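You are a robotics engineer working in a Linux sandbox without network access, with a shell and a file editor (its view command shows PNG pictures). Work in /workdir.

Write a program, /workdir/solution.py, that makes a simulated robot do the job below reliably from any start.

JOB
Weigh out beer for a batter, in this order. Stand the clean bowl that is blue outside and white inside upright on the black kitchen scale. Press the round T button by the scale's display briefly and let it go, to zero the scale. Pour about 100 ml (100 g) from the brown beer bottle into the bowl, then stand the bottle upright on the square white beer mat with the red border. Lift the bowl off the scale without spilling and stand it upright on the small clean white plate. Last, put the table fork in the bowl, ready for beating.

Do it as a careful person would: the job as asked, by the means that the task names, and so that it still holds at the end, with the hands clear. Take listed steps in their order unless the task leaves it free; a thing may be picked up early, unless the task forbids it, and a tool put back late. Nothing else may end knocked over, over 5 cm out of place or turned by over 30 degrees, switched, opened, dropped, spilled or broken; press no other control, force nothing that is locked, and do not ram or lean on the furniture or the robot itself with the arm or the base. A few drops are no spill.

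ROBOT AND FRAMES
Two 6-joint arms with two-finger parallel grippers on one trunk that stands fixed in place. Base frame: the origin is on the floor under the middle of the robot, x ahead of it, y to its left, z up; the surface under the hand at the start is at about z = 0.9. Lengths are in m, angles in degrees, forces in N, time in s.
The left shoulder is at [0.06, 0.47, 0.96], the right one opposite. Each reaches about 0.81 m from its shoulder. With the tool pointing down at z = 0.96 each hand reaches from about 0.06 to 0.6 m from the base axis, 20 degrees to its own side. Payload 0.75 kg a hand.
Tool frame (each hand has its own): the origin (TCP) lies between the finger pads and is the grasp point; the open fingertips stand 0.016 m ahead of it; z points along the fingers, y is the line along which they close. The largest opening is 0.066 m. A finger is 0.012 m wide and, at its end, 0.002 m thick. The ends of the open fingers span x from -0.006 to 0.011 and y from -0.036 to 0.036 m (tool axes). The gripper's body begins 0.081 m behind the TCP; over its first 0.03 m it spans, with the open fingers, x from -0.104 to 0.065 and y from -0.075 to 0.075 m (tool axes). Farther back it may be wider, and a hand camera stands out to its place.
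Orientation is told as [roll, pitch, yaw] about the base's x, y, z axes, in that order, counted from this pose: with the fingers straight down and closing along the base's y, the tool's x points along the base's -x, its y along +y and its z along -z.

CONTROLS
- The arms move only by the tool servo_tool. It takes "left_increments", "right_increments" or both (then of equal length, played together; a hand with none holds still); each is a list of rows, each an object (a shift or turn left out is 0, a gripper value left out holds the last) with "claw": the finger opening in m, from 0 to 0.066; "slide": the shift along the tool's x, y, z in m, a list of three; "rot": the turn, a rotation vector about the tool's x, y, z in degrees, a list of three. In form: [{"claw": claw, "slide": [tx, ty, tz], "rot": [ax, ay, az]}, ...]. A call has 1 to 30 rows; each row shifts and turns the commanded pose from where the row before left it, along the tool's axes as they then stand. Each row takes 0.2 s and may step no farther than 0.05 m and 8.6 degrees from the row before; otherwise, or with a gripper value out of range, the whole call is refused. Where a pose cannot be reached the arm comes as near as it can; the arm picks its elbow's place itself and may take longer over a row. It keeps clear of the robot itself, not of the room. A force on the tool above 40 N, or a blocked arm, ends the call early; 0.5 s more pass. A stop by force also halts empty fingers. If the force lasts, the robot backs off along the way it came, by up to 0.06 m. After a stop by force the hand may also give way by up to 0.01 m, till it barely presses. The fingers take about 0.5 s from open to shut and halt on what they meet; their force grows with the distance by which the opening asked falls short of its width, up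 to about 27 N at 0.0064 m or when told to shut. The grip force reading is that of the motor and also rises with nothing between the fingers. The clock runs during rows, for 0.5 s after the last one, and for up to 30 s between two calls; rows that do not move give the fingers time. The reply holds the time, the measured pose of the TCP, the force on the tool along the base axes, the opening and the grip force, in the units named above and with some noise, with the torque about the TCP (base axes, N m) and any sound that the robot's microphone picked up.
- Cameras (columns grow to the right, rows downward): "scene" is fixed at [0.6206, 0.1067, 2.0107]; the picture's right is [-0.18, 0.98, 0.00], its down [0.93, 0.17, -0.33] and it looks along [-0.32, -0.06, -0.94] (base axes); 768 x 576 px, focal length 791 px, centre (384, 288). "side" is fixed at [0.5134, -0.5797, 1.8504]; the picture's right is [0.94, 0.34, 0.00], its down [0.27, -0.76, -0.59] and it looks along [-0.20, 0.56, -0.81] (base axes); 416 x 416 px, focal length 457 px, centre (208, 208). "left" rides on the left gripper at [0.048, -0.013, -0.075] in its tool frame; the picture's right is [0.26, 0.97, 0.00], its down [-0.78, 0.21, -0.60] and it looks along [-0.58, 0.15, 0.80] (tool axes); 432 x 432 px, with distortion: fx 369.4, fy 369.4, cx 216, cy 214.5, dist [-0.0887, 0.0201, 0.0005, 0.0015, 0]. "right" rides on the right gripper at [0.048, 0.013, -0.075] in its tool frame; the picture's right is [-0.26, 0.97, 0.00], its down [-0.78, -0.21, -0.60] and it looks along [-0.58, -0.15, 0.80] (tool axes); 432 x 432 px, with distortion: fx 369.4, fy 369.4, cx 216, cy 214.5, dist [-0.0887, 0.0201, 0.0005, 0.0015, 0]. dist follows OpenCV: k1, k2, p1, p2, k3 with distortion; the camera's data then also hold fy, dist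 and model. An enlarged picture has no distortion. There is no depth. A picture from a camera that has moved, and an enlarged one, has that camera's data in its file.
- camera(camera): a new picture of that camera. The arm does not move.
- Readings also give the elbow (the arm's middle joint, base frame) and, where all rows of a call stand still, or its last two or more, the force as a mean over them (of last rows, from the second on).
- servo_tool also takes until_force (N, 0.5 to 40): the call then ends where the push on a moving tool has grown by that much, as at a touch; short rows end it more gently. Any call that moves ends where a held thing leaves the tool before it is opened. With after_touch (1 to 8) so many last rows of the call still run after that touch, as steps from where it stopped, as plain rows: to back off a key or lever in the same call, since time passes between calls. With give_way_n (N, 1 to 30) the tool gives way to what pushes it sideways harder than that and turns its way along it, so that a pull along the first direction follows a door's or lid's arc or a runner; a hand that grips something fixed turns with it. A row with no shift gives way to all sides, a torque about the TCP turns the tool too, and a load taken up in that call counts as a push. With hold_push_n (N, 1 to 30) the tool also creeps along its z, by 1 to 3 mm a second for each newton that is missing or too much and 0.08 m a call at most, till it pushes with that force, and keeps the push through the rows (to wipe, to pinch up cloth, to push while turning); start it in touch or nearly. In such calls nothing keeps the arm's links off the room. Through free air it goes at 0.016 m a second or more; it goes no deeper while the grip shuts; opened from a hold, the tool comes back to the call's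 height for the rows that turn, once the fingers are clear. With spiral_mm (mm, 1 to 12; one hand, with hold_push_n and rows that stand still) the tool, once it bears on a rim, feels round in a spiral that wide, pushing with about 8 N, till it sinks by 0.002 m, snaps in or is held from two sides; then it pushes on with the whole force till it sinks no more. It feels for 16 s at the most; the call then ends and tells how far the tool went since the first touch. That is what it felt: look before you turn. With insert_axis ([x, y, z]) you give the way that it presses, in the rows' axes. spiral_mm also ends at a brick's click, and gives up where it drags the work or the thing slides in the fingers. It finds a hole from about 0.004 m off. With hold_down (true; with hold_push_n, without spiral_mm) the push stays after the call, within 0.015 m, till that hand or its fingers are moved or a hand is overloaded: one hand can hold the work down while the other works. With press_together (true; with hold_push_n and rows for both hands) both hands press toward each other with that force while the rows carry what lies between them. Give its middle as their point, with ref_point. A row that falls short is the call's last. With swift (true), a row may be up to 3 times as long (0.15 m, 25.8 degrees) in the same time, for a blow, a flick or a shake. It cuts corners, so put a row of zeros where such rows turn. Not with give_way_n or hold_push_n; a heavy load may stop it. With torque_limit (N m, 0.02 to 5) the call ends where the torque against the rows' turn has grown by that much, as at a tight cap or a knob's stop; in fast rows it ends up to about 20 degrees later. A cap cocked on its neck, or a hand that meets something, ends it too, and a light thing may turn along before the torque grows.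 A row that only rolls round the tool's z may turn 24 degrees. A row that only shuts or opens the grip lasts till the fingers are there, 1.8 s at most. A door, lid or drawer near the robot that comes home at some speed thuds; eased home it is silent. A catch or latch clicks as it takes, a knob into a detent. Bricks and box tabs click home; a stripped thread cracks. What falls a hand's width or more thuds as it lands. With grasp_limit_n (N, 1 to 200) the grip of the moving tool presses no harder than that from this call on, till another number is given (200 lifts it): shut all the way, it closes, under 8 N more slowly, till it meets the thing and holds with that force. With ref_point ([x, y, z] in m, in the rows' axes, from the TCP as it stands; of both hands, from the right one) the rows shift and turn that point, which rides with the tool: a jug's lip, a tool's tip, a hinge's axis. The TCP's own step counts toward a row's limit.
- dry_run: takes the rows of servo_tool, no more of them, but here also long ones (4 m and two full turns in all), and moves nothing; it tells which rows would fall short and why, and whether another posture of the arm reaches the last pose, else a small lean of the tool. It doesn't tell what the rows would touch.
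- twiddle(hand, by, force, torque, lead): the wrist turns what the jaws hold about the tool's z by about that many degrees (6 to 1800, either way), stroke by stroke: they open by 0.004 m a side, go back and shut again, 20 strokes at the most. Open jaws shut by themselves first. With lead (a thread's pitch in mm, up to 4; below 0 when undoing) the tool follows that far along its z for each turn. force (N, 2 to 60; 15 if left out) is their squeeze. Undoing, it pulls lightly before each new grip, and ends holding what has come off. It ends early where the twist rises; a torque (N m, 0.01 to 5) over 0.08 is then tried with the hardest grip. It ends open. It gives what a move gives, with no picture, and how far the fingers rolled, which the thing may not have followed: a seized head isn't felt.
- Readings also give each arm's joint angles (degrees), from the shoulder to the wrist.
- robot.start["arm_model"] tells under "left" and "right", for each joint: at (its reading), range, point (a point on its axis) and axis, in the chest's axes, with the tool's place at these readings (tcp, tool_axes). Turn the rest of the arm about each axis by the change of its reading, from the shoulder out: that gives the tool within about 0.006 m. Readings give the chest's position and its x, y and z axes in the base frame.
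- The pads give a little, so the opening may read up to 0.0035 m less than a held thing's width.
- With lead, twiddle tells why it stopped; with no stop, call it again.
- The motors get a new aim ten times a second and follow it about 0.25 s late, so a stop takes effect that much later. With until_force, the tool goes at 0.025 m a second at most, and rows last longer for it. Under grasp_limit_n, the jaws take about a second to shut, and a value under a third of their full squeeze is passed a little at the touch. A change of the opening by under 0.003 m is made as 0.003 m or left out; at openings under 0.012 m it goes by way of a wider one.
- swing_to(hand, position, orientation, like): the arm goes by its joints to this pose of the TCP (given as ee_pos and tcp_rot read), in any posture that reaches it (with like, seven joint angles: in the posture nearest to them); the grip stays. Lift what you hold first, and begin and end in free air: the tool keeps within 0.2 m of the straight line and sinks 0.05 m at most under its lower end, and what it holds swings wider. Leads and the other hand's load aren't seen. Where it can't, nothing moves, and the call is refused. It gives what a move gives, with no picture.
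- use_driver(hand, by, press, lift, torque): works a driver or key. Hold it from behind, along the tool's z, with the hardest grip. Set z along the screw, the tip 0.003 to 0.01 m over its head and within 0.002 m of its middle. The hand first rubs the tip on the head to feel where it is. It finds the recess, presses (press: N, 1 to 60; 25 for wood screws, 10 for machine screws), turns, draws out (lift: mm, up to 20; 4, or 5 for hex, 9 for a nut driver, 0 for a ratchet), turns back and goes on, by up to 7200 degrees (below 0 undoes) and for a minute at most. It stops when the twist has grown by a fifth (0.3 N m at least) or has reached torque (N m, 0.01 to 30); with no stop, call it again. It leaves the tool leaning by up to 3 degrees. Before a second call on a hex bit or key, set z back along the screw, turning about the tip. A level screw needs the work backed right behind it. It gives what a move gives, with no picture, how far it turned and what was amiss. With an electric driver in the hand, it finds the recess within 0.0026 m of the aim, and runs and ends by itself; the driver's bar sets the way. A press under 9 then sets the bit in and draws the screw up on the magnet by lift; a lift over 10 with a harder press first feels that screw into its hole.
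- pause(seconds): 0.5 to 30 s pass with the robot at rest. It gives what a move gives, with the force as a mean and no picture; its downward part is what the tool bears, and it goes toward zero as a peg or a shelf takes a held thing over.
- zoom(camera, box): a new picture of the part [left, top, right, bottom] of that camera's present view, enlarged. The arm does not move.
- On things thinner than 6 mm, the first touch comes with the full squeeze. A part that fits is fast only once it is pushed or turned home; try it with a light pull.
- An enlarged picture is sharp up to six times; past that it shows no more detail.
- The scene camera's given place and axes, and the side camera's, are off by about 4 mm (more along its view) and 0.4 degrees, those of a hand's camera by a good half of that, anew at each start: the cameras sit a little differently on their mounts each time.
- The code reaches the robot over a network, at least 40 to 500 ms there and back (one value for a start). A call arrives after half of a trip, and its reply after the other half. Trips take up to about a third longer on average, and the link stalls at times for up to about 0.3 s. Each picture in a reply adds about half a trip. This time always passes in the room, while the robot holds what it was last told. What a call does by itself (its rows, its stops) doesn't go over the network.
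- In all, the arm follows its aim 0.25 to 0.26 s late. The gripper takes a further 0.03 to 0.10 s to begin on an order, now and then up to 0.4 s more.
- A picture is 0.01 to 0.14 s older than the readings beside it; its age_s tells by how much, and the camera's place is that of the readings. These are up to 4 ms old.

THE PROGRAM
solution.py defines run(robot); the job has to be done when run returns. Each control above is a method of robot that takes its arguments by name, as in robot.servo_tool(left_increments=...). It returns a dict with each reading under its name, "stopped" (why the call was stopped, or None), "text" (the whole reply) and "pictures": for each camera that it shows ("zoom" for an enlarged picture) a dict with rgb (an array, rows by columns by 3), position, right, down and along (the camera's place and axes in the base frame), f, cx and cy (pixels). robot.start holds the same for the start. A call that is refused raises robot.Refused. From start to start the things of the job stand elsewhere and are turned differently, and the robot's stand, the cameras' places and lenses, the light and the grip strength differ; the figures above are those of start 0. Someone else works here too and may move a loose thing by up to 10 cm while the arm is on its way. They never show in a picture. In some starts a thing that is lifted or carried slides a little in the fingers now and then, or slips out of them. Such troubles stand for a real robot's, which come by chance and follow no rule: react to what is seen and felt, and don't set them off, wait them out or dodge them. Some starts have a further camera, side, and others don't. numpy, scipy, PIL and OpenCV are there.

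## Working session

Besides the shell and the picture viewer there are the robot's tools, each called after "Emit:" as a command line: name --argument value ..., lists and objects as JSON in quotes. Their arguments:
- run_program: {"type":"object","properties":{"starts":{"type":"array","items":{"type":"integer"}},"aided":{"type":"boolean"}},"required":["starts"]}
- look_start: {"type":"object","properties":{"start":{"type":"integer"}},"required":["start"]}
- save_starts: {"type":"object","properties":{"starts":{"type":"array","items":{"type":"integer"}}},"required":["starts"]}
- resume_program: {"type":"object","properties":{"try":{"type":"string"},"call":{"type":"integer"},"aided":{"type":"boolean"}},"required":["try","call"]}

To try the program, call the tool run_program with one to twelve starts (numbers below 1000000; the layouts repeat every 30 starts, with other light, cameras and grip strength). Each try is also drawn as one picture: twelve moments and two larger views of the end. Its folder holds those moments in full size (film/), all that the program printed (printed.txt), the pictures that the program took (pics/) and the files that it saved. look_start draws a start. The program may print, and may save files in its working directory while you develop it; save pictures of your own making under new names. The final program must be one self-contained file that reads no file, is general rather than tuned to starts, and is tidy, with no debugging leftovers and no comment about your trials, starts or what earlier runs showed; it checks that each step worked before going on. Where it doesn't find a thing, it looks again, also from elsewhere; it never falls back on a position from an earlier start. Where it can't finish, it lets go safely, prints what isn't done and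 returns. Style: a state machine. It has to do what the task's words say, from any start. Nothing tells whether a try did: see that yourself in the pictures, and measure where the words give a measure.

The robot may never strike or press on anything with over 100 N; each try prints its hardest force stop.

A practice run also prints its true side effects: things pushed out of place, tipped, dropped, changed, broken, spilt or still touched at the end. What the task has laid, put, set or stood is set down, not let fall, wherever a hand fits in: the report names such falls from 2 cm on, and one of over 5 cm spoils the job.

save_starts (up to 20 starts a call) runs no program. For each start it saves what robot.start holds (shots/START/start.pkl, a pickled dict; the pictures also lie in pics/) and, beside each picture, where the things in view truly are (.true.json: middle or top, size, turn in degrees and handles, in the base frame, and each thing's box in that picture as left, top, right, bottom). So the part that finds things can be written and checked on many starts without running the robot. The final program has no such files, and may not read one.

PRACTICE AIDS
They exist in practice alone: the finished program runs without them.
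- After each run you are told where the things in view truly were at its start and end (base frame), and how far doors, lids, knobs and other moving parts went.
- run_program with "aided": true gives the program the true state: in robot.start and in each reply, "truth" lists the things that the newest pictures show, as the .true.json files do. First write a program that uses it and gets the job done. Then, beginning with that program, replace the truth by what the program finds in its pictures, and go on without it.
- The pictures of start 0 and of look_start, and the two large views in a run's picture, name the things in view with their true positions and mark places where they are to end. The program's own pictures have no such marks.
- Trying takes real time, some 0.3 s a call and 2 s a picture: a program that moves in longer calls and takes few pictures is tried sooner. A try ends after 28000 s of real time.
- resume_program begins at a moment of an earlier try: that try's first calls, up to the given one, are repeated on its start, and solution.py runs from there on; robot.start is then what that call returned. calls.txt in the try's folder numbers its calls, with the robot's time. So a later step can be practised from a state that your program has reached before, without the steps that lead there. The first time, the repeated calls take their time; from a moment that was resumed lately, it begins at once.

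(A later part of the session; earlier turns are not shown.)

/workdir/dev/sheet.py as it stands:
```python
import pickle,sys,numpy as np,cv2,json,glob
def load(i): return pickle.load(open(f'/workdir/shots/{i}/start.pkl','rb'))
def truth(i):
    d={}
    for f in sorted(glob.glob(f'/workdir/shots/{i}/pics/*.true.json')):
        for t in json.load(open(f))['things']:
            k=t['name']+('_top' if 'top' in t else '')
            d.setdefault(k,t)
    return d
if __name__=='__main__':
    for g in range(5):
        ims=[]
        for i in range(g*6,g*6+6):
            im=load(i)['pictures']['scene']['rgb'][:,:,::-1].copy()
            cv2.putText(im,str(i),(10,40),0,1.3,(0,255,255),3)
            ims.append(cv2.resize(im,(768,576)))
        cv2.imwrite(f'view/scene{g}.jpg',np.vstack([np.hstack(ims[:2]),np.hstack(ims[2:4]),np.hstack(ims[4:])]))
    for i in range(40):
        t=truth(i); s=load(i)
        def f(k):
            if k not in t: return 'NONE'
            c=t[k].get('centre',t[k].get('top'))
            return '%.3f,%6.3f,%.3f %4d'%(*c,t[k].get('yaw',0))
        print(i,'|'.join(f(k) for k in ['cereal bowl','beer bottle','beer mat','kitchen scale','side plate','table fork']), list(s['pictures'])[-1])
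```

```bash
cd /workdir; ls -R runs/003_start0 | head -60; cat runs/003_start0/calls.txt; cut -c1-330 runs/003_start0/printed.txt | grep -v -E '^(left_|chest)' | head -80
```

```text
runs/003_start0:
calls.txt
film
film.png
log.pkl
pics
printed.txt
solution.py

runs/003_start0/film:
00_0s.png
01_0s.png
02_5s.png
03_5s.png
04_5s.png
05_5s.png
06_11s.png
07_11s.png
08_11s.png
09_11s.png
10_13s.png
11_13s.png

runs/003_start0/pics:
000_left.json
000_left.png
000_right.json
000_right.png
000_scene.json
000_scene.png
000_side.json
000_side.png
001_zoom.json
001_zoom.png
002_zoom.json
002_zoom.png
003_zoom.json
003_zoom.png
004_zoom.json
004_zoom.png
005_zoom.json
005_zoom.png
006_left.json
006_left.png
007_zoom.json
007_zoom.png
022_right.json
022_right.png
023_side.json
023_side.png
1 0.1 s zoom
2 0.2 s zoom
3 0.3 s zoom
4 0.4 s zoom
5 0.5 s zoom
6 0.6 s camera
7 0.7 s zoom
8 2.2 s servo_tool
9 3.0 s servo_tool
10 4.2 s servo_tool
11 5.3 s servo_tool
12 6.1 s servo_tool
13 6.9 s servo_tool
14 7.6 s servo_tool
15 8.4 s servo_tool
16 10.2 s servo_tool
17 11.2 s pause
18 11.3 s dry_run
19 12.5 s swing_to
20 12.5 s camera
21 12.6 s camera
/workdir/runs/003_start0 ['Refused', 'start']
['stopped', 'text', 'time_s', 'left_ee_pos', 'left_tcp_rot', 'left_contact_force', 'left_torque', 'left_width', 'left_gripper_force', 'left_joint angles', 'left_elbow', 'right_ee_pos', 'right_tcp_rot', 'right_contact_force', 'right_torque', 'right_width', 'right_gripper_force', 'right_joint angles', 'right_elbow', 'chest positio
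== disp None pics ['zoom'] stopped None
['stopped', 'text', '7.20 times; it has an f, cx and cy of its own', 'truth', 'pictures']
7.20 times; it has an f, cx and cy of its own
{'position': array([0.6206, 0.1067, 2.0107]), 'right': array([-0.1825,  0.9832,  0.    ]), 'down': array([ 0.929 ,  0.1725, -0.3274]), 'along': array([-0.3219, -0.0598, -0.9449]), 'f': 5697.2, 'cx': 909.6, 'cy': 21.6, 'age_s': 0.103, 'rgb': (576, 768, 3)}
== bottle None pics ['zoom'] stopped None
{'position': array([0.6206, 0.1067, 2.0107]), 'right': array([-0.1825,  0.9832,  0.    ]), 'down': array([ 0.929 ,  0.1725, -0.3274]), 'along': array([-0.3219, -0.0598, -0.9449]), 'f': 3560.7, 'cx': 114.0, 'cy': -612.0, 'age_s': 0.08, 'rgb': (576, 768, 3)}
== fork None pics ['zoom'] stopped None
{'position': array([0.6206, 0.1067, 2.0107]), 'right': array([-0.1825,  0.9832,  0.    ]), 'down': array([ 0.929 ,  0.1725, -0.3274]), 'along': array([-0.3219, -0.0598, -0.9449]), 'f': 2848.6, 'cx': 1053.6, 'cy': 370.8, 'age_s': 0.103, 'rgb': (576, 768, 3)}
== bowl None pics ['zoom'] stopped None
{'position': array([0.6206, 0.1067, 2.0107]), 'right': array([-0.1825,  0.9832,  0.    ]), 'down': array([ 0.929 ,  0.1725, -0.3274]), 'along': array([-0.3219, -0.0598, -0.9449]), 'f': 3038.5, 'cx': -30.7, 'cy': 11.5, 'age_s': 0.07, 'rgb': (576, 768, 3)}
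== sidebottle None pics ['zoom'] stopped None
== cam None pics ['left'] stopped None
['stopped', 'text', 'taken', 'truth', 'pictures']
taken
== zoomleft None pics ['zoom'] stopped None
{'position': array([0.2352, 0.2012, 1.2494]), 'right': array([-0.2553,  0.9668,  0.0088]), 'down': array([0.7798, 0.2006, 0.593 ]), 'along': array([ 0.5716,  0.1583, -0.8051]), 'f': 347.8, 'cx': 216.8, 'cy': 214.6, 'age_s': 0.019, 'rgb': (432, 432, 3)}
== move 2.2 pics [] stopped None
['stopped', 'text', 'time_s', 'left_ee_pos', 'left_tcp_rot', 'left_contact_force', 'left_torque', 'left_width', 'left_gripper_force', 'left_joint angles', 'left_elbow', 'right_ee_pos', 'right_tcp_rot', 'right_contact_force', 'right_torque', 'right_width', 'right_gripper_force', 'right_joint angles', 'right_elbow', "right joints 
time_s: 2.2
right_ee_pos: [0.3001, -0.2712, 1.1583]
right_tcp_rot: [-0.5, 0.6, 0.2]
right_contact_force: [-8.6, -7.4, -9.7]
right_torque: [-0.14, 0.27, 0.03]
right_width: 0.066
right_gripper_force: 0.1
right_joint angles: [39.6, -5.7, 0.0, 77.5, 0.0, 109.0, 39.4]
right_elbow: [0.083, -0.451, 1.2641]
right joints allow a turn about the tool's z of: [130.0, -210.0]
== still 3.0 pics [] stopped None
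[0.2822, 0.2141, 1.1744] [0.5, 0.4, -0.1] [4.3, -5.8, 8.2] [0.3006, -0.2692, 1.1587] [-0.5, 0.5, 0.2] [-9.1, -7.9, -9.2]
== still 4.2 pics [] stopped None
[0.2822, 0.2141, 1.1743] [0.5, 0.4, -0.1] [4.5, -5.9, 7.4] [0.3007, -0.2691, 1.1589] [-0.4, 0.5, 0.2] [-8.1, -7.9, -8.0]
== down 5.3 pics [] stopped None
[0.2821, 0.2141, 1.1742] [0.5, 0.4, -0.1] [3.9, -6.2, 5.9] [0.3001, -0.2667, 1.0352] [-1.1, 1.3, 0.1] [9.5, 9.6, 3.9]
== down1 6.1 pics [] stopped None
[0.2821, 0.2141, 1.1741] [0.5, 0.4, 0.0] [3.4, -3.6, 5.3] [0.2999, -0.2678, 1.0321] [-1.1, 1.3, 0.1] [9.5, 9.6, 5.8]
== down1 6.9 pics [] stopped None
[0.2821, 0.2141, 1.1741] [0.5, 0.4, 0.0] [2.6, -3.7, 5.0] [0.2996, -0.2684, 1.0311] [-1.2, 1.4, 0.1] [9.9, 10.3, 4.2]
== up2 7.6 pics [] stopped None
[0.2821, 0.2141, 1.174] [0.5, 0.5, 0.0] [3.3, -3.7, 4.8] [0.2995, -0.2685, 1.0316] [-1.1, 1.3, 0.1] [7.2, 6.2, -0.2]
== up4 8.4 pics [] stopped None
[0.2821, 0.2142, 1.174] [0.5, 0.5, 0.0] [2.4, -3.5, 4.1] [0.2989, -0.269, 1.0328] [-1.3, 1.5, 0.0] [-0.1, 0.7, -8.2]
== shut 10.2 pics [] stopped None
['stopped', 'text', 'time_s', 'left_ee_pos', 'left_tcp_rot', 'left_contact_force', 'left_mean force', 'left_torque', 'left_width', 'left_gripper_force', 'left_joint angles', 'left_elbow', 'right_ee_pos', 'right_tcp_rot', 'right_contact_force', 'right_mean force', 'right_torque', 'right_width', 'right_gripper_force', 'right_joint
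time_s: 10.2
right_ee_pos: [0.2991, -0.2693, 1.0335]
right_tcp_rot: [-1.2, 1.4, 0.0]
right_contact_force: [1.7, 0.8, -6.7]
right_mean force: [0.82, 1.07, -7.87]
right_torque: [0.22, -0.15, -0.03]
right_width: 0.0
right_gripper_force: 20.8
right_joint angles: [40.0, -7.4, 0.0, 103.5, 0.0, 85.8, 40.0]
right_elbow: [0.0762, -0.4568, 1.2649]
right joints allow a turn about the tool's z of: [130.0, -210.0]
== pause 11.2 pics [] stopped None
['stopped', 'text', 'time_s', 'left_ee_pos', 'left_tcp_rot', 'left_contact_force', 'left_mean force', 'left_torque', 'left_width', 'left_gripper_force', 'left_joint angles', 'left_elbow', 'right_ee_pos', 'right_tcp_rot', 'right_contact_force', 'right_mean force', 'right_torque', 'right_width', 'right_gripper_force', 'right_joint
time_s: 11.2
right_ee_pos: [0.2992, -0.2692, 1.0339]
right_tcp_rot: [-1.2, 1.4, 0.0]
right_contact_force: [1.2, 0.7, -6.4]
right_mean force: [1.09, 1.38, -7.13]
right_torque: [0.23, -0.17, -0.01]
right_width: 0.0
right_gripper_force: 20.9
right_joint angles: [40.0, -7.4, 0.0, 103.4, 0.0, 85.8, 40.0]
right_elbow: [0.0762, -0.4568, 1.2649]
== dry None pics [] stopped None
['stopped', 'text', 'right hand would fall short', 'truth', 'pictures']
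right hand would fall short: row 1 (row 1: the arm is stretched; short by 0.344 m and 0.0 degrees; no clear posture reaches the last pose from here)
== swing 12.5 pics [] stopped None
['stopped', 'text', 'time_s', 'left_ee_pos', 'left_tcp_rot', 'left_contact_force', 'left_torque', 'left_width', 'left_gripper_force', 'left_joint angles', 'left_elbow', 'right_ee_pos', 'right_tcp_rot', 'right_contact_force', 'right_torque', 'right_width', 'right_gripper_force', 'right_joint angles', 'right_elbow', 'chest positio
time_s: 12.5
right_ee_pos: [0.3517, -0.2486, 1.0894]
right_tcp_rot: [-0.5, -28.0, 19.7]
right_contact_force: [10.7, 8.3, 6.4]
right_torque: [-0.16, 0.29, -0.11]
right_width: 0.0
```

```bash
cd /workdir; cat > dev/tile.py <<'E'
import sys,cv2,numpy as np
def tile(ims,out,cols=3,h=400,labels=None):
    r=[]
    for k,im in enumerate(ims):
        if isinstance(im,str): im=cv2.imread(im)
        if im.ndim==2: im=cv2.cvtColor(im,cv2.COLOR_GRAY2BGR)
        im=cv2.resize(im,(int(im.shape[1]*h/im.shape[0]),h),interpolation=cv2.INTER_AREA if im.shape[0]>h else cv2.INTER_CUBIC)
        if labels: cv2.putText(im,str(labels[k]),(4,16),0,0.5,(0,255,255),1)
        r.append(im)
    rows=[np.hstack(r[i:i+cols]) for i in range(0,len(r),cols)]
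    W=max(x.shape[1] for x in rows)
    cv2.imwrite(out,np.vstack([np.pad(x,((0,0),(0,W-x.shape[1]),(0,0))) for x in rows]),[cv2.IMWRITE_JPEG_QUALITY,92])
if __name__=='__main__':
    tile(sys.argv[4:],sys.argv[1],int(sys.argv[2]),int(sys.argv[3]),[s.split('/')[-1][:-4] for s in sys.argv[4:]])
E
cd runs/003_start0/pics; python3 /workdir/dev/tile.py /workdir/view/a.jpg 3 400 001_zoom.png 002_zoom.png 003_zoom.png 004_zoom.png 005_zoom.png 022_right.png; tail -2 ../printed.txt; cat 005_zoom.json
```

```text
== cam None pics ['right'] stopped None
== cam None pics ['side'] stopped None
{"position": [0.5134, -0.5797, 1.8504], "right": [0.94, 0.3411, 0.0], "down": [0.2747, -0.7571, -0.5927], "along": [-0.2022, 0.5571, -0.8054], "f": 2376.6, "cx": -358.8, "cy": 332.8, "age_s": 0.094}
```

View /workdir/view/a.jpg

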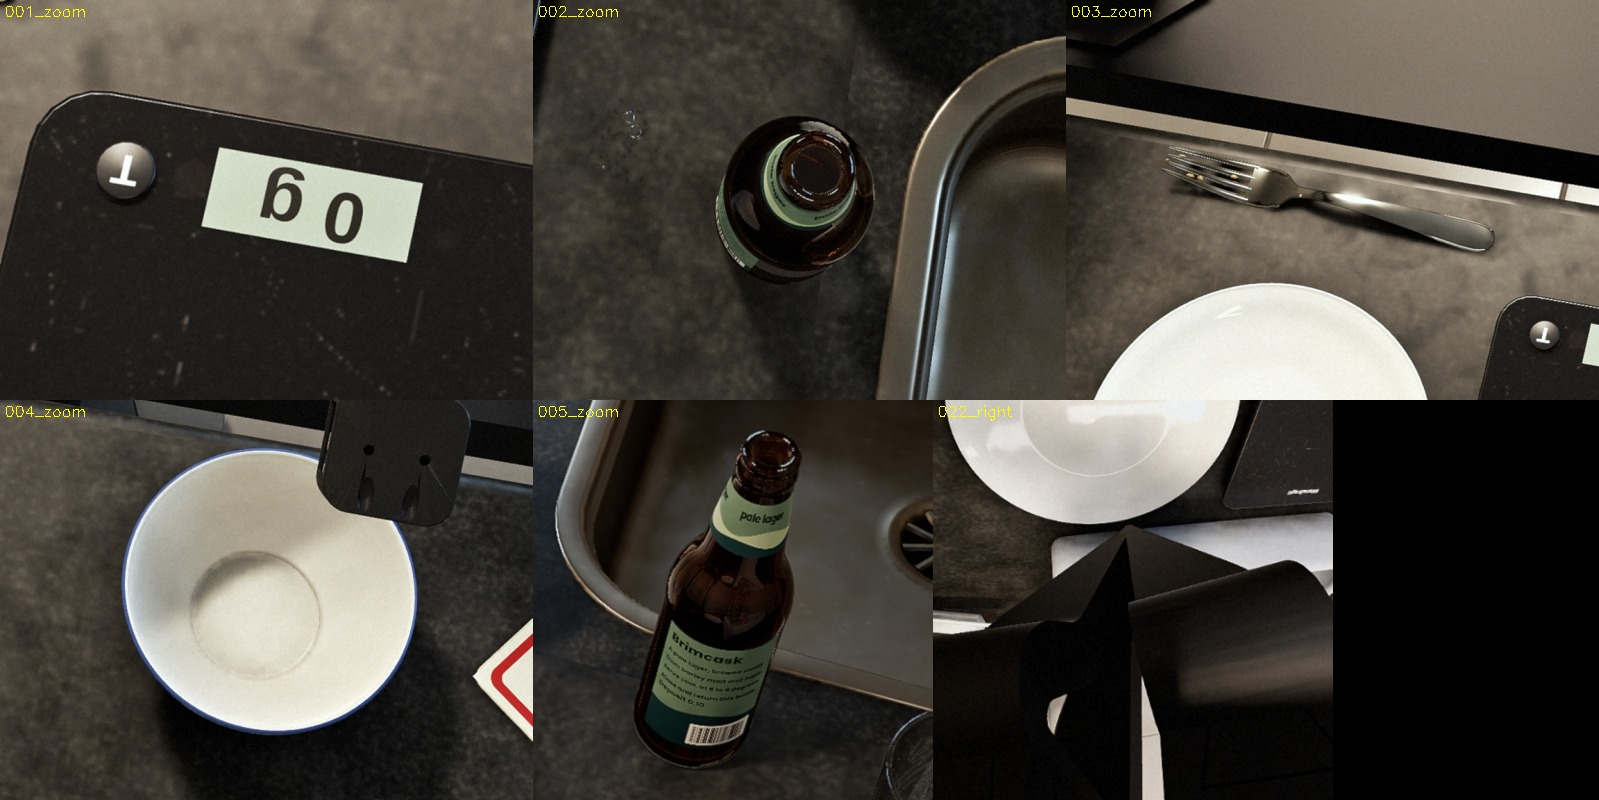

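View /workdir/runs/003_start0/film.png

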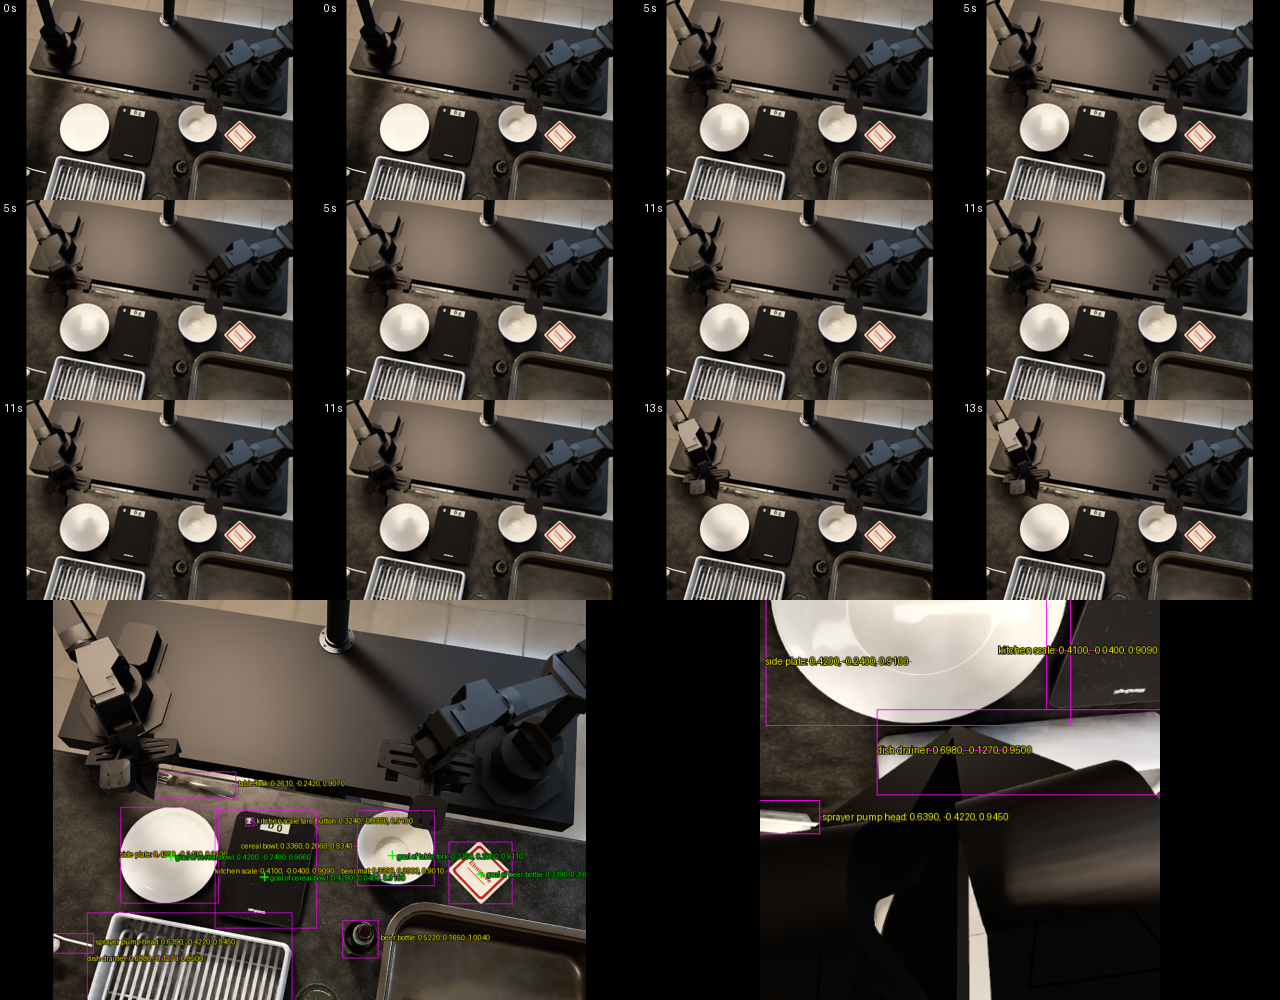

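```bash
cd /workdir; cat > dev/geo.py <<'E'
import numpy as np, cv2
from scipy.spatial.transform import Rotation as Rot
class Cam:
    def __init__(s,p):
        s.img=p['rgb']; s.p=np.array(p['position'],float)
        R=np.array([p['right'],p['down'],p['along']],float).T
        u,_,v=np.linalg.svd(R); s.R=u@v
        s.f=p['f']; s.c=np.array([p['cx'],p['cy']],float); s.d=np.array(p.get('dist',[0]*5),float)
    def proj(s,X,R=None,p=None):
        R=s.R if R is None else R; p=s.p if p is None else p
        q=(np.asarray(X,float)-p)@R
        z=np.maximum(q[...,2],1e-3)
        x=q[...,0]/z;y=q[...,1]/z
        k1,k2,p1,p2,k3=s.d; r2=np.minimum(x*x+y*y,2)
        g=1+r2*(k1+r2*k2)
        return np.stack([x*g+2*p1*x*y+p2*(r2+2*x*x),y*g+p1*(r2+2*y*y)+2*p2*x*y],-1)*s.f+s.c-0.5
    def ortho(s,x0,x1,y0,y1,z,res):
        X,Y=np.meshgrid(np.arange(x0,x1,res),np.arange(y0,y1,res),indexing='ij')
        uv=s.proj(np.stack([X,Y,np.full_like(X,z)],-1)).astype(np.float32)
        return cv2.remap(s.img,uv[...,0],uv[...,1],cv2.INTER_LINEAR)
E
cat > dev/t2.py <<'E'
from sheet import *
from geo import *
from tile import tile
ims=[]
for i in (0,4):
    s=load(i)
    for c in ('scene','left' if i==0 else 'right'):
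        o=Cam(s['pictures'][c]).ortho(.2,.62,*((-.05,.45) if i==0 else (-.45,.05)),.9,.001)
        g=np.log(cv2.cvtColor(o,cv2.COLOR_RGB2GRAY).astype(np.float32)+10)
        h=cv2.GaussianBlur(g,(0,0),1.5)-cv2.GaussianBlur(g,(0,0),8)
        ims+=[o[:,:,::-1].copy(),np.clip(128+h*900,0,255).astype(np.uint8)]
tile(ims,'view/a.jpg',4,330)
E
python3 dev/t2.py
```

```text
(no output)
```

View /workdir/view/a.jpg

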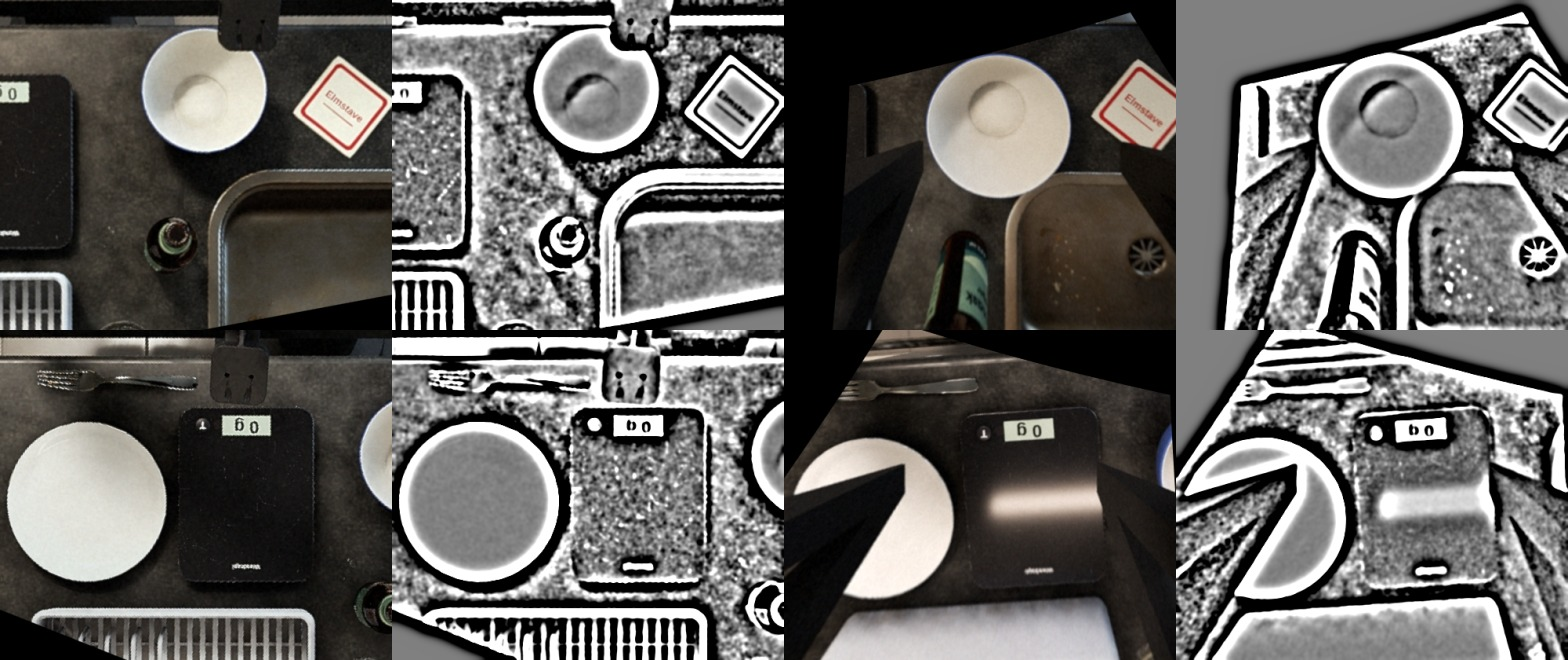

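```bash
cd /workdir; cat > dev/explib.py <<'E'
import numpy as np, pickle, time, cv2
from scipy.spatial.transform import Rotation as Rot
DOWN=np.diag([-1.,1.,-1.])
def rpy2R(a): return Rot.from_euler('xyz',a,degrees=True).as_matrix()@DOWN
def R2rpy(R): return Rot.from_matrix(R@DOWN).as_euler('xyz',degrees=True)
def rv(v): return Rot.from_rotvec(v).as_matrix()
def logR(R): return Rot.from_matrix(R).as_rotvec()
def unit(v): v=np.asarray(v,float); return v/np.linalg.norm(v)
LOG=[]
class X:
    def __init__(s,robot):
        s.r=robot; s.last=robot.start
        s.cmd={h:s.pose(h) for h in('left','right')}
        s.truth={}
        s.note('start',robot.start)
    def pose(s,h): return rpy2R(s.last[h+'_tcp_rot']),np.array(s.last[h+'_ee_pos'])
    def note(s,tag,r):
        if 'left_ee_pos' in r: s.last=r
        for t in r.get('truth',[]) if isinstance(r.get('truth',[]),list) else r['truth']['things']:
            s.truth[t['name']+('_top' if 'top' in t else '')]=t
        LOG.append(dict(tag=tag,r=r,state={k:v for k,v in s.last.items() if k not in('pictures','text','truth')},cmd={h:(a.copy(),b.copy()) for h,(a,b) in s.cmd.items()}))
        return r
    def rows(s,h,poses):
        R,p=s.cmd[h]; out=[]
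        for R2,p2 in poses:
            out.append({'slide':(R.T@(p2-p)).tolist(),'rot':np.degrees(logR(R.T@R2)).tolist()}); R,p=R2,p2
        return out
    def path(s,h,poses,claw=None,tag='move',**kw):
        r=None
        for i in range(0,len(poses),30):
            rows=s.rows(h,poses[i:i+30])
            if claw is not None: rows[0]['claw']=claw
            r=s.r.servo_tool(**{h+'_increments':rows},**kw); s.cmd[h]=poses[i:i+30][-1]
            if r['stopped']:
                s.last=r; s.cmd[h]=s.pose(h); print('STOP',r['stopped']); s.note(tag,r); break
            s.note(tag,r)
        return r
    def line(s,h,R2,p2,v=0.03,w=6,ease=True,ref=None):
        R,p=s.cmd[h]; p2=np.asarray(p2,float); d=logR(R.T@R2)
        n=int(np.ceil(max(np.linalg.norm(p2-p)/v,np.degrees(np.linalg.norm(d))/w,0.5)*(1.5 if ease else 1)))
        t=np.arange(1,n+1)/n
        if ease: t=t*t*(3-2*t)
        if ref is None: return [(R@rv(d*a),p+(p2-p)*a) for a in t]
        a0=p+R@ref; a1=p2+R2@ref
        return [(R@rv(d*a),a0+(a1-a0)*a-R@rv(d*a)@ref) for a in t]
    def go(s,h,R,p,v=0.045,w=8,claw=None,fix=0,ease=True,ref=None,**kw):
        p=np.asarray(p,float)
        r=s.path(h,s.line(h,R,p,v,w,ease,ref),claw,**kw)
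        for _ in range(fix): r=s.fix(h,R,p)
        return r
    def fix(s,h,R,p):
        Rm,pm=s.pose(h); Rc,pc=s.cmd[h]
        return s.go(h,R@Rm.T@Rc,pc+p-pm)
    def rel(s,h,d,**kw):
        R,p=s.cmd[h]; return s.go(h,R,p+np.asarray(d),**kw)
    def claw(s,h,w,n=1,**kw): return s.path(h,[s.cmd[h]]*n,w,'claw',**kw)
    def cam(s,c,tag=''): return s.note('cam '+c+' '+tag,s.r.camera(camera=c))['pictures'][c]
    def zoom(s,c,P,half,tag=''):
        p=s.r.start['pictures'][c] if c in('scene','side') else s.cam(c)
        d=np.asarray(P,float)-p['position']; z=d@p['along']
        u=p['cx']+p['f']*(d@p['right'])/z; v=p['cy']+p['f']*(d@p['down'])/z; h=half*p['f']/z
        H,W=p['rgb'].shape[:2]
        box=[int(max(0,u-h)),int(max(0,v-h)),int(min(W,u+h)),int(min(H,v+h))]
        try: return s.note('zoom '+c+' '+tag,s.r.zoom(camera=c,box=box))['pictures']['zoom']
        except s.r.Refused as e: print('zoom refused',e)
    def show(s,h,tag=''):
        L=s.last; R,p=s.pose(h); Rc,pc=s.cmd[h]
        print(tag,'t',L['time_s'],'p',p,'cmd-p',np.round((pc-p)*1e3,1),np.round(np.degrees(logR(Rc@R.T)),1),'F',L[h+'_contact_force'],'w',L[h+'_width'],L[h+'_gripper_force'],'q',L[h+'_joint angles'])
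    def save(s): pickle.dump(LOG,open('log.pkl','wb'))
def run(robot):
    x=X(robot)
    try: experiment(x)
    finally: x.save()
E
cat > dev/e_cal.py <<'E'
def experiment(x):
    x.cam('scene'); x.cam('side')
    T={k:np.array(v.get('centre',v.get('top'))) for k,v in x.truth.items()}
    print(list(T))
    x.go('left',rpy2R([0,0,60]),[.2,.72,1.2]); x.go('right',rpy2R([0,0,-60]),[.2,-.72,1.2])
    x.cam('scene','clear'); x.cam('side','clear')
    for k,hf in [('kitchen scale',.13),('kitchen scale tare button',.08),('beer mat',.08),('cereal bowl',.09),('side plate',.12),('beer bottle',.12),('table fork',.12)]:
        x.zoom('scene',T[k],hf,k); x.zoom('side',T[k],hf,k)
    rng=np.random.default_rng(1)
    for h in('right','left'):
        sg=1 if h=='left' else -1
        cam=np.array([.048,-.013*sg,-.075]); look=unit([-.58+.17,.15*sg,.8+.13])
        x.go(h,rpy2R([0,0,0]),[.3,.4*sg,1.2])
        for i in range(24):
            if h=='right': tgt=(T['side plate']+T['kitchen scale tare button'])/2+[.03,0,0]
            else: tgt=(T['cereal bowl']+T['beer mat'])/2 if i<14 else (T['cereal bowl']+T['kitchen scale tare button'])/2
            for _ in range(200):
                az=np.degrees(np.arctan2(tgt[1]-.47*sg,tgt[0]-.06))
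                R=rpy2R([rng.uniform(-25,25),rng.uniform(-35,25),az*.6+rng.uniform(-50,50)])
                p=tgt-R@look*rng.uniform(.24,.42)-R@cam
                W=p-R[:,2]*.2-[.06,.47*sg,.96]
                if p[2]>(1.03 if h=='right' else 1.13) and .25<np.linalg.norm(W)<.57 and np.linalg.norm(W[:2])>.15 and p[0]>.1: break
            x.go(h,R,p); x.path(h,[x.cmd[h]]*2); x.show(h,i); x.cam(h,'cal')
        x.go(h,rpy2R([0,0,0]),[.3,.4*sg,1.2])
        x.go(h,rpy2R([0,0,60*sg]),[.2,.72*sg,1.2])
E
cat dev/explib.py dev/e_cal.py > solution.py
```

```text
(no output)
```

Emit:
run_program --starts '[0,1,4]' --aided true

```text
start 0: the program ran to its end; ended at 181 s after 170 calls; force stops 0; side effects: none; picture: runs/004_start0/film.png
truly, at the start (base frame, m): cereal bowl middle [0.336, 0.206, 0.934], turned -51.0 degrees; kitchen scale pan top [0.428, -0.04, 0.918], turned -90.0 degrees; kitchen scale tare button middle [0.324, -0.095, 0.919], slid to -0.0 (shut 0.0, open 0.002); beer bottle middle [0.522, 0.165, 1.004], turned -103.0 degrees; beer mat middle [0.339, 0.39, 0.901], turned 51.0 degrees; side plate top [0.42, -0.24, 0.906], turned -90.0 degrees; table fork middle [0.261, -0.242, 0.907], turned -93.0 degrees; dish brush middle [0.371, -0.705, 0.916], turned 0.0 degrees; side plate middle [0.42, -0.24, 0.91], turned -90.0 degrees; kitchen scale middle [0.41, -0.04, 0.909], turned -90.0 degrees; relief valve middle [0.628, -0.513, 0.96], slid to -0.0 (shut 0.0, open 0.008); sprayer plunger middle [0.615, -0.529, 0.928], slid to 0.0 (shut 0.0, open 0.085); sprayer pump head middle [0.639, -0.422, 0.945], turned -5.0 degrees; funnel middle [0.605, -0.665, 0.962], turned -90.0 degrees; thumb lever middle [0.661, -0.53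, 0.912], turned to -0.0 degrees (shut 0.0, open 14.0)
truly, at the end (base frame, m): cereal bowl middle [0.336, 0.206, 0.934], turned -51.0 degrees; kitchen scale pan top [0.428, -0.04, 0.918], turned -90.0 degrees; kitchen scale tare button middle [0.324, -0.095, 0.919], slid to -0.0 (shut 0.0, open 0.002); beer bottle middle [0.522, 0.165, 1.004], turned -103.0 degrees; beer mat middle [0.339, 0.39, 0.901], turned 51.0 degrees; side plate top [0.42, -0.24, 0.906], turned -90.0 degrees; table fork middle [0.261, -0.242, 0.907], turned -93.0 degrees; sink plug middle [0.365, 0.68, 0.913], turned -90.0 degrees; dish brush middle [0.371, -0.705, 0.916], turned 0.0 degrees; spoon middle [0.375, 0.85, 0.909], turned -78.0 degrees
truly, parts that move: kitchen scale tare button slides from 0 (shut) to 2 (open) mm: -0 at the start, -0 to -0 on the way, -0 at the end; relief valve slides from 0 (shut) to 8 (open) mm: -0 at the start, -0 to -0 on the way, -0 at the end; sprayer plunger slides from 0 (shut) to 85 (open) mm: 0 at the start, 0 to 0 on the way, 0 at the end; thumb lever turns from 0 (shut) to 14 (open) degrees: -0 at the start, -0 to -0 on the way, -0 at the end; dishwasher program dial turns from 0 (shut) to 240 (open) degrees: 0 at the start, 0 to 0 on the way, 0 at the end; dishwasher power button slides from 0 (shut) to 2 (open) mm: -0 at the start, -0 to -0 on the way, -0 at the end
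, -11.0, 0.0, 88.0, 0.8, 98.9, 73.8]
8 t 131.8 p [0.2331 0.3003 1.1409] cmd-p [-2.7  1.6  1.2] [ 0.2 -0.  -0.2] F [7.8, -8.3, 8.3] w 0.066 0.1 q [45.3, -22.4, 0.0, 96.9, -1.1, 102.0, 24.0]
9 t 134.2 p [0.2921 0.3403 1.2042] cmd-p [24.9 12.3 23.5] [-0.8  6.2 -5.6] F [-11.9, 3.6, -15.8] w 0.066 0.0 q [23.1, -6.0, 0.0, 69.2, 10.0, 125.5, -6.0]
10 t 136.6 p [0.239  0.2989 1.1438] cmd-p [13.6 19.2 32.4] [-1.3  5.5 -5.2] F [8.4, -7.9, 10.9] w 0.066 0.1 q [44.6, -19.7, 0.0, 94.0, -1.1, 104.7, 18.5]
11 t 139.8 p [0.3202 0.3369 1.1927] cmd-p [26.3  9.5 22.1] [-0.5  6.  -5.1] F [-12.6, 1.0, -14.2] w 0.066 0.1 q [11.8, -4.3, 0.0, 72.8, 26.3, 119.4, 31.3]
12 t 143.0 p [0.2318 0.3623 1.1196] cmd-p [17.1 18.5 30. ] [-0.6  5.5 -5.8] F [8.2, -0.9, 9.6] w 0.066 0.0 q [19.3, -35.5, 0.0, 111.5, 13.1, 94.3, -5.0]
13 t 145.7 p [0.1703 0.2667 1.108 ] cmd-p [10.5 21.6 40. ] [-0.6  6.6 -5.3] F [1.2, 9.6, -9.2] w 0.066 0.1 q [77.7, -24.0, 0.0, 106.6, -19.0, 99.2, 53.6]
14 t 148.5 p [0.1493 0.1118 1.1357] cmd-p [-1.5 25.2 46.9] [-1.   6.2 -5.6] F [0.6, 14.8, -10.8] w 0.066 0.0 q [87.6, 0.9, 0.0, 77.2, -22.2, 100.1, 34.4]
15 t 151.1 p [0.2425 0.1337 1.174 ] cmd-p [ 4.3 17.2 35.7] [-1.   6.3 -5.5] F [-8.4, 13.1, -14.4] w 0.066 0.0 q [60.5, 3.8, 0.0, 63.4, 2.1, 105.1, 18.0]
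16 t 153.7 p [0.2846 0.2154 1.116 ] cmd-p [ 3.4 14.1 33.1] [-1.6  5.5 -5.5] F [8.2, -6.9, 6.0] w 0.066 0.1 q [37.1, -12.4, 0.0, 95.9, 19.9, 84.3, -20.0]
17 t 157.1 p [0.2194 0.0455 1.0947] cmd-p [-13.1  19.9  38.7] [-1.1  6.5 -5.4] F [-4.3, 20.3, -11.9] w 0.066 0.1 q [75.9, 16.8, 0.0, 62.1, -15.0, 97.2, 54.5]
18 t 159.8 p [0.1455 0.1306 1.0962] cmd-p [-4.3 29.2 50.3] [-2.   6.5 -5.6] F [0.6, -15.0, 7.9] w 0.066 0.1 q [89.4, -10.8, 0.0, 99.2, -24.6, 80.5, 54.9]
19 t 163.2 p [0.3238 0.1521 1.1209] cmd-p [-2.1  9.9 24.8] [-1.3  6.2 -5.8] F [-14.6, 13.9, -13.2] w 0.066 0.1 q [45.7, 10.5, 0.0, 65.3, 9.7, 101.8, -21.7]
20 t 165.9 p [0.2903 0.1475 1.11  ] cmd-p [-5.2 16.  36.7] [-1.8  5.5 -5.4] F [12.5, -11.9, 9.2] w 0.066 0.0 q [48.3, 1.0, 0.0, 80.6, 12.3, 88.9, 4.5]
21 t 169.1 p [0.1346 0.0686 1.1257] cmd-p [-6.5 25.7 48.1] [-1.   6.5 -5.2] F [1.7, 14.9, -10.3] w 0.066 0.1 q [90.6, 4.7, 0.0, 74.9, -23.3, 93.3, 72.8]
22 t 172.3 p [0.1541 0.1253 1.0797] cmd-p [-5.2 29.8 50.6] [-2.3  6.5 -5.7] F [-0.4, -15.8, 6.4] w 0.066 0.0 q [90.5, -4.9, 0.0, 96.8, -29.1, 85.4, 38.0]
23 t 174.8 p [0.1667 0.1693 1.1314] cmd-p [ 4.3 27.7 47.5] [-2.3  6.3 -5.7] F [-0.4, -4.0, -2.6] w 0.066 0.0 q [79.2, -17.6, 0.0, 97.3, -14.1, 84.3, 32.8]

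start 1: the program ran to its end; ended at 203 s after 170 calls; force stops 0; side effects: none; picture: runs/004_start1/film.png
truly, at the start (base frame, m): cereal bowl middle [0.313, 0.196, 0.934], turned 83.0 degrees; kitchen scale pan top [0.428, -0.04, 0.918], turned -90.0 degrees; kitchen scale tare button middle [0.324, -0.095, 0.919], slid to -0.0 (shut 0.0, open 0.002); beer bottle middle [0.546, 0.179, 1.004], turned 143.0 degrees; beer mat middle [0.315, 0.352, 0.901], turned 53.0 degrees; side plate top [0.42, -0.24, 0.906], turned -90.0 degrees; table fork middle [0.257, -0.233, 0.907], turned -97.0 degrees; dish brush middle [0.371, -0.705, 0.916], turned 0.0 degrees; side plate middle [0.42, -0.24, 0.91], turned -90.0 degrees; kitchen scale middle [0.41, -0.04, 0.909], turned -90.0 degrees; relief valve middle [0.628, -0.513, 0.96], slid to -0.0 (shut 0.0, open 0.008); sprayer plunger middle [0.615, -0.529, 0.928], slid to 0.0 (shut 0.0, open 0.085); sprayer pump head middle [0.639, -0.422, 0.945], turned -5.0 degrees; funnel middle [0.605, -0.665, 0.962], turned -90.0 degrees; thumb lever middle [0.661, -0.53, 0.912], turned to -0.0 degrees (shut 0.0, open 14.0)
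truly, at the end (base frame, m): cereal bowl middle [0.313, 0.196, 0.934], turned 83.0 degrees; kitchen scale pan top [0.428, -0.04, 0.918], turned -90.0 degrees; kitchen scale tare button middle [0.324, -0.095, 0.919], slid to -0.0 (shut 0.0, open 0.002); beer bottle middle [0.546, 0.179, 1.004], turned 143.0 degrees; beer mat middle [0.315, 0.352, 0.901], turned 53.0 degrees; side plate top [0.42, -0.24, 0.906], turned -90.0 degrees; table fork middle [0.257, -0.233, 0.907], turned -97.0 degrees; dish brush middle [0.371, -0.705, 0.916], turned 0.0 degrees
truly, parts that move: kitchen scale tare button slides from 0 (shut) to 2 (open) mm: -0 at the start, -0 to -0 on the way, -0 at the end; relief valve slides from 0 (shut) to 8 (open) mm: -0 at the start, -0 to -0 on the way, -0 at the end; sprayer plunger slides from 0 (shut) to 85 (open) mm: 0 at the start, 0 to 0 on the way, 0 at the end; thumb lever turns from 0 (shut) to 14 (open) degrees: -0 at the start, -0 to -0 on the way, -0 at the end; dishwasher power button slides from 0 (shut) to 2 (open) mm: -0 at the start, -0 to -0 on the way, -0 at the end
, 87.8, 0.6, 99.2, 76.6]
8 t 147.6 p [0.2083 0.283  1.1408] cmd-p [-0.9  1.4  1.3] [-0.   0.2 -0.1] F [4.3, -7.3, 6.0] w 0.0659 0.0 q [52.9, -22.9, 0.0, 97.3, -1.6, 102.3, 27.9]
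9 t 150.6 p [0.2711 0.3206 1.2049] cmd-p [25.8  9.1 22.8] [-0.3  5.8 -5.1] F [-10.0, 5.2, -13.5] w 0.0659 0.1 q [28.6, -7.3, 0.0, 70.7, 10.7, 125.5, -4.2]
10 t 153.3 p [0.2161 0.283  1.1444] cmd-p [14.4 16.3 31.8] [-0.8  5.2 -4.8] F [7.2, -6.6, 8.3] w 0.0659 0.1 q [50.7, -20.2, 0.0, 94.4, -0.7, 105.1, 20.9]
11 t 157.1 p [0.3027 0.3163 1.1945] cmd-p [23.2  5.4 20.3] [-0.3  5.6 -4.6] F [-11.5, 1.9, -12.7] w 0.0659 0.0 q [16.7, -5.2, 0.0, 73.4, 26.6, 119.7, 32.6]
12 t 160.7 p [0.2127 0.3473 1.1207] cmd-p [17.9 14.8 28.9] [-0.2  5.1 -4.9] F [6.2, -1.4, 7.9] w 0.0659 0.1 q [25.6, -36.9, 0.0, 112.0, 13.0, 94.9, -2.8]
13 t 163.8 p [0.1481 0.256  1.1096] cmd-p [ 8.9 18.  38.4] [-0.4  5.9 -4.8] F [0.7, 8.4, -9.2] w 0.0659 0.0 q [83.2, -23.4, 0.0, 105.7, -18.3, 100.2, 55.0]
14 t 166.8 p [0.1356 0.1138 1.1424] cmd-p [ 2.  20.9 40.2] [-0.6  6.1 -5.1] F [0.3, 12.9, -10.1] w 0.0659 0.0 q [89.7, 0.3, 0.0, 76.6, -22.1, 101.2, 34.7]
15 t 169.8 p [0.2286 0.1333 1.1809] cmd-p [ 8.1 13.9 28.8] [-0.4  6.  -4.7] F [-6.8, 11.9, -14.0] w 0.0659 0.0 q [62.1, 2.9, 0.0, 63.1, 2.6, 106.0, 18.3]
16 t 172.8 p [0.2728 0.2125 1.1188] cmd-p [ 6.3 12.6 30.3] [-1.2  5.2 -5.1] F [9.6, -7.3, 6.8] w 0.0659 0.0 q [38.6, -13.4, 0.0, 96.5, 20.2, 84.7, -19.6]
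17 t 176.6 p [0.2039 0.0458 1.0989] cmd-p [-8.9 16.5 34.5] [-0.6  5.9 -4.6] F [-2.3, 15.0, -8.0] w 0.0659 0.2 q [77.6, 15.7, 0.0, 62.9, -14.4, 97.4, 54.6]
18 t 179.5 p [0.1303 0.1317 1.1008] cmd-p [ 1.  25.9 45.7] [-1.8  6.  -5. ] F [0.4, -12.9, 6.1] w 0.0659 0.2 q [91.8, -11.4, 0.0, 98.7, -24.2, 81.7, 55.4]
19 t 183.3 p [0.3092 0.151  1.1237] cmd-p [ 2.6  6.1 22. ] [-0.6  5.9 -4.9] F [-12.5, 10.6, -11.6] w 0.0659 0.0 q [47.1, 8.7, 0.0, 67.3, 10.3, 101.5, -22.0]
20 t 186.3 p [0.2766 0.1474 1.1144] cmd-p [-1.4 11.7 32.3] [-1.5  5.  -4.7] F [10.3, -11.3, 7.8] w 0.0659 0.0 q [49.5, -0.3, 0.0, 81.4, 12.9, 89.6, 4.3]
21 t 190.0 p [0.1204 0.0705 1.1317] cmd-p [-3.2 21.8 42.1] [-0.7  6.1 -4.9] F [1.9, 14.5, -10.2] w 0.0659 0.0 q [92.5, 4.2, 0.0, 74.3, -23.0, 94.6, 73.2]
22 t 193.6 p [0.1403 0.1285 1.0857] cmd-p [-1.4 24.3 44.6] [-1.5  6.  -5.1] F [-0.8, -13.7, 7.2] w 0.0659 0.1 q [92.5, -6.3, 0.0, 97.1, -28.5, 86.0, 38.3]
23 t 196.3 p [0.1543 0.1706 1.137 ] cmd-p [ 7.4 23.8 41.9] [-1.5  6.  -4.8] F [-0.4, -7.4, 2.5] w 0.0659 0.1 q [81.2, -18.7, 0.0, 97.3, -13.7, 84.8, 33.0]

start 4: the program ran to its end; ended at 225 s after 170 calls; force stops 0; side effects: none; picture: runs/004_start4/film.png
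truly, at the start (base frame, m): cereal bowl middle [0.368, 0.071, 0.934], turned 81.0 degrees; kitchen scale pan top [0.428, -0.14, 0.918], turned -90.0 degrees; kitchen scale tare button middle [0.324, -0.195, 0.919], slid to -0.0 (shut 0.0, open 0.002); beer bottle middle [0.548, 0.025, 1.004], turned -102.0 degrees; beer mat middle [0.284, 0.337, 0.901], turned -12.0 degrees; side plate top [0.42, -0.34, 0.906], turned -90.0 degrees; table fork middle [0.265, -0.303, 0.907], turned -91.0 degrees; sink plug middle [0.365, 0.58, 0.913], turned -90.0 degrees; kitchen scale middle [0.41, -0.14, 0.909], turned -90.0 degrees; spoon middle [0.375, 0.75, 0.909], turned -78.0 degrees; side plate middle [0.42, -0.34, 0.91], turned -90.0 degrees
truly, at the end (base frame, m): cereal bowl middle [0.368, 0.071, 0.934], turned 81.0 degrees; kitchen scale pan top [0.428, -0.14, 0.918], turned -90.0 degrees; kitchen scale tare button middle [0.324, -0.195, 0.919], slid to -0.0 (shut 0.0, open 0.002); beer bottle middle [0.548, 0.025, 1.004], turned -102.0 degrees; beer mat middle [0.284, 0.337, 0.901], turned -12.0 degrees; side plate top [0.42, -0.34, 0.906], turned -90.0 degrees; table fork middle [0.265, -0.303, 0.907], turned -91.0 degrees; spoon middle [0.375, 0.75, 0.909], turned -78.0 degrees; sink plug middle [0.365, 0.58, 0.913], turned -90.0 degrees; dish brush middle [0.371, -0.805, 0.916], turned 0.0 degrees
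truly, parts that move: kitchen scale tare button slides from 0 (shut) to 2 (open) mm: -0 at the start, -0 to -0 on the way, -0 at the end; relief valve slides from 0 (shut) to 8 (open) mm: -0 at the start, -0 to -0 on the way, -0 at the end; sprayer plunger slides from 0 (shut) to 85 (open) mm: 0 at the start, 0 to 0 on the way, 0 at the end; thumb lever turns from 0 (shut) to 14 (open) degrees: -0 at the start, -0 to -0 on the way, -0 at the end
w 0.066 0.0 q [58.2, 1.0, 0.0, 74.5, -0.2, 101.0, 77.8]
8 t 165.8 p [0.1126 0.2652 1.148 ] cmd-p [0.6 2.1 2.4] [-0.7  0.6 -0. ] F [0.7, -6.9, 3.9] w 0.066 0.0 q [95.0, -31.0, 0.0, 104.3, -21.0, 101.1, 53.7]
9 t 169.1 p [0.2197 0.2235 1.1406] cmd-p [ 0.8 -0.9  1.5] [-0.6  0.3  0.2] F [-5.9, 9.2, -10.4] w 0.066 0.1 q [58.5, -12.6, 0.0, 88.3, -2.2, 101.4, 28.7]
10 t 172.2 p [0.2435 0.2353 1.1756] cmd-p [1.2 0.3 0.6] [-0.6  0.6 -0.1] F [-8.0, 9.3, -13.3] w 0.066 0.0 q [50.1, -6.2, 0.0, 74.7, 3.0, 113.8, 12.6]
11 t 175.2 p [0.2513 0.2968 1.1461] cmd-p [-1.6  1.4  3.5] [-1.  -0.1 -0.3] F [9.3, -5.9, 10.4] w 0.066 0.2 q [30.6, -20.5, 0.0, 95.7, 15.3, 100.8, -5.0]
12 t 178.7 p [0.1682 0.2175 1.145 ] cmd-p [ 1.2 -1.5  3. ] [-0.6  0.4  0.2] F [-0.4, 9.7, -10.8] w 0.066 0.1 q [76.2, -15.0, 0.0, 90.6, -13.3, 103.9, 38.0]
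13 t 182.6 p [0.2879 0.181  1.1644] cmd-p [-1.1 -0.2  1.6] [-0.6  0.4 -0.1] F [-9.0, 8.9, -7.8] w 0.066 0.0 q [47.5, 13.4, 0.0, 52.8, 9.5, 123.6, 39.6]
14 t 187.4 p [0.316  0.1107 1.1404] cmd-p [-3.1  3.2  8.7] [-1.5 -0.5 -0.1] F [6.9, -6.4, 4.5] w 0.066 0.1 q [44.0, 12.0, 0.0, 62.5, 24.2, 97.3, -15.4]
15 t 191.4 p [0.1638 0.053  1.143 ] cmd-p [-1.1 -1.3  3.5] [-0.8  0.6  0.1] F [-0.7, 10.8, -8.7] w 0.066 0.1 q [82.7, 3.5, 0.0, 72.6, -14.5, 86.6, 37.4]
16 t 194.8 p [0.1707 0.047  1.1264] cmd-p [-0.6 -0.4  3.9] [-0.8  0.5 -0.3] F [0.1, 14.4, -9.0] w 0.066 0.0 q [84.8, 8.5, 0.0, 69.6, -21.0, 91.2, 20.6]
17 t 198.0 p [0.1942 0.0806 1.1624] cmd-p [ 0.2  6.7 16.5] [-2.5 -0.   0. ] F [-1.3, -1.0, -8.6] w 0.066 0.1 q [72.8, 2.4, 0.0, 68.9, -3.7, 92.5, 18.6]
18 t 201.3 p [0.279  0.1122 1.1887] cmd-p [-0.   0.5  2.4] [-0.9  0.2 -0. ] F [-12.3, 13.7, -15.4] w 0.066 0.1 q [52.7, 10.8, 0.0, 52.0, 12.9, 106.3, -11.7]
19 t 204.8 p [0.1986 0.0564 1.1202] cmd-p [-1.4  3.7 10.8] [-1.7  0.1  0.2] F [5.8, -16.7, 9.5] w 0.066 0.1 q [74.6, 2.1, 0.0, 78.6, -7.0, 79.0, 28.7]
20 t 208.4 p [0.2554 0.0733 1.1881] cmd-p [1.1 0.7 3.6] [-0.7  0.4 -0. ] F [-10.2, 13.0, -15.2] w 0.066 0.0 q [55.9, 9.7, 0.0, 55.9, 18.0, 97.0, 31.2]
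21 t 211.5 p [0.2465 0.0395 1.1732] cmd-p [ 0.1 -0.5  3.9] [-0.9  0.2 -0.2] F [-8.6, 16.1, -15.8] w 0.066 0.0 q [61.0, 12.3, 0.0, 55.2, 13.2, 92.1, 48.6]
22 t 214.8 p [0.1881 0.044  1.1784] cmd-p [-2.4  7.9 14.5] [-1.9 -0.  -0.2] F [4.7, -16.4, 11.6] w 0.066 0.1 q [74.0, 9.7, 0.0, 56.1, -1.7, 96.2, 42.9]
23 t 218.1 p [0.1538 0.0859 1.1343] cmd-p [-0.9  4.5 10.7] [-1.7  0.2 -0.1] F [2.4, -13.4, 8.8] w 0.066 0.1 q [82.7, -7.7, 0.0, 88.5, -13.1, 75.9, 40.1]
```

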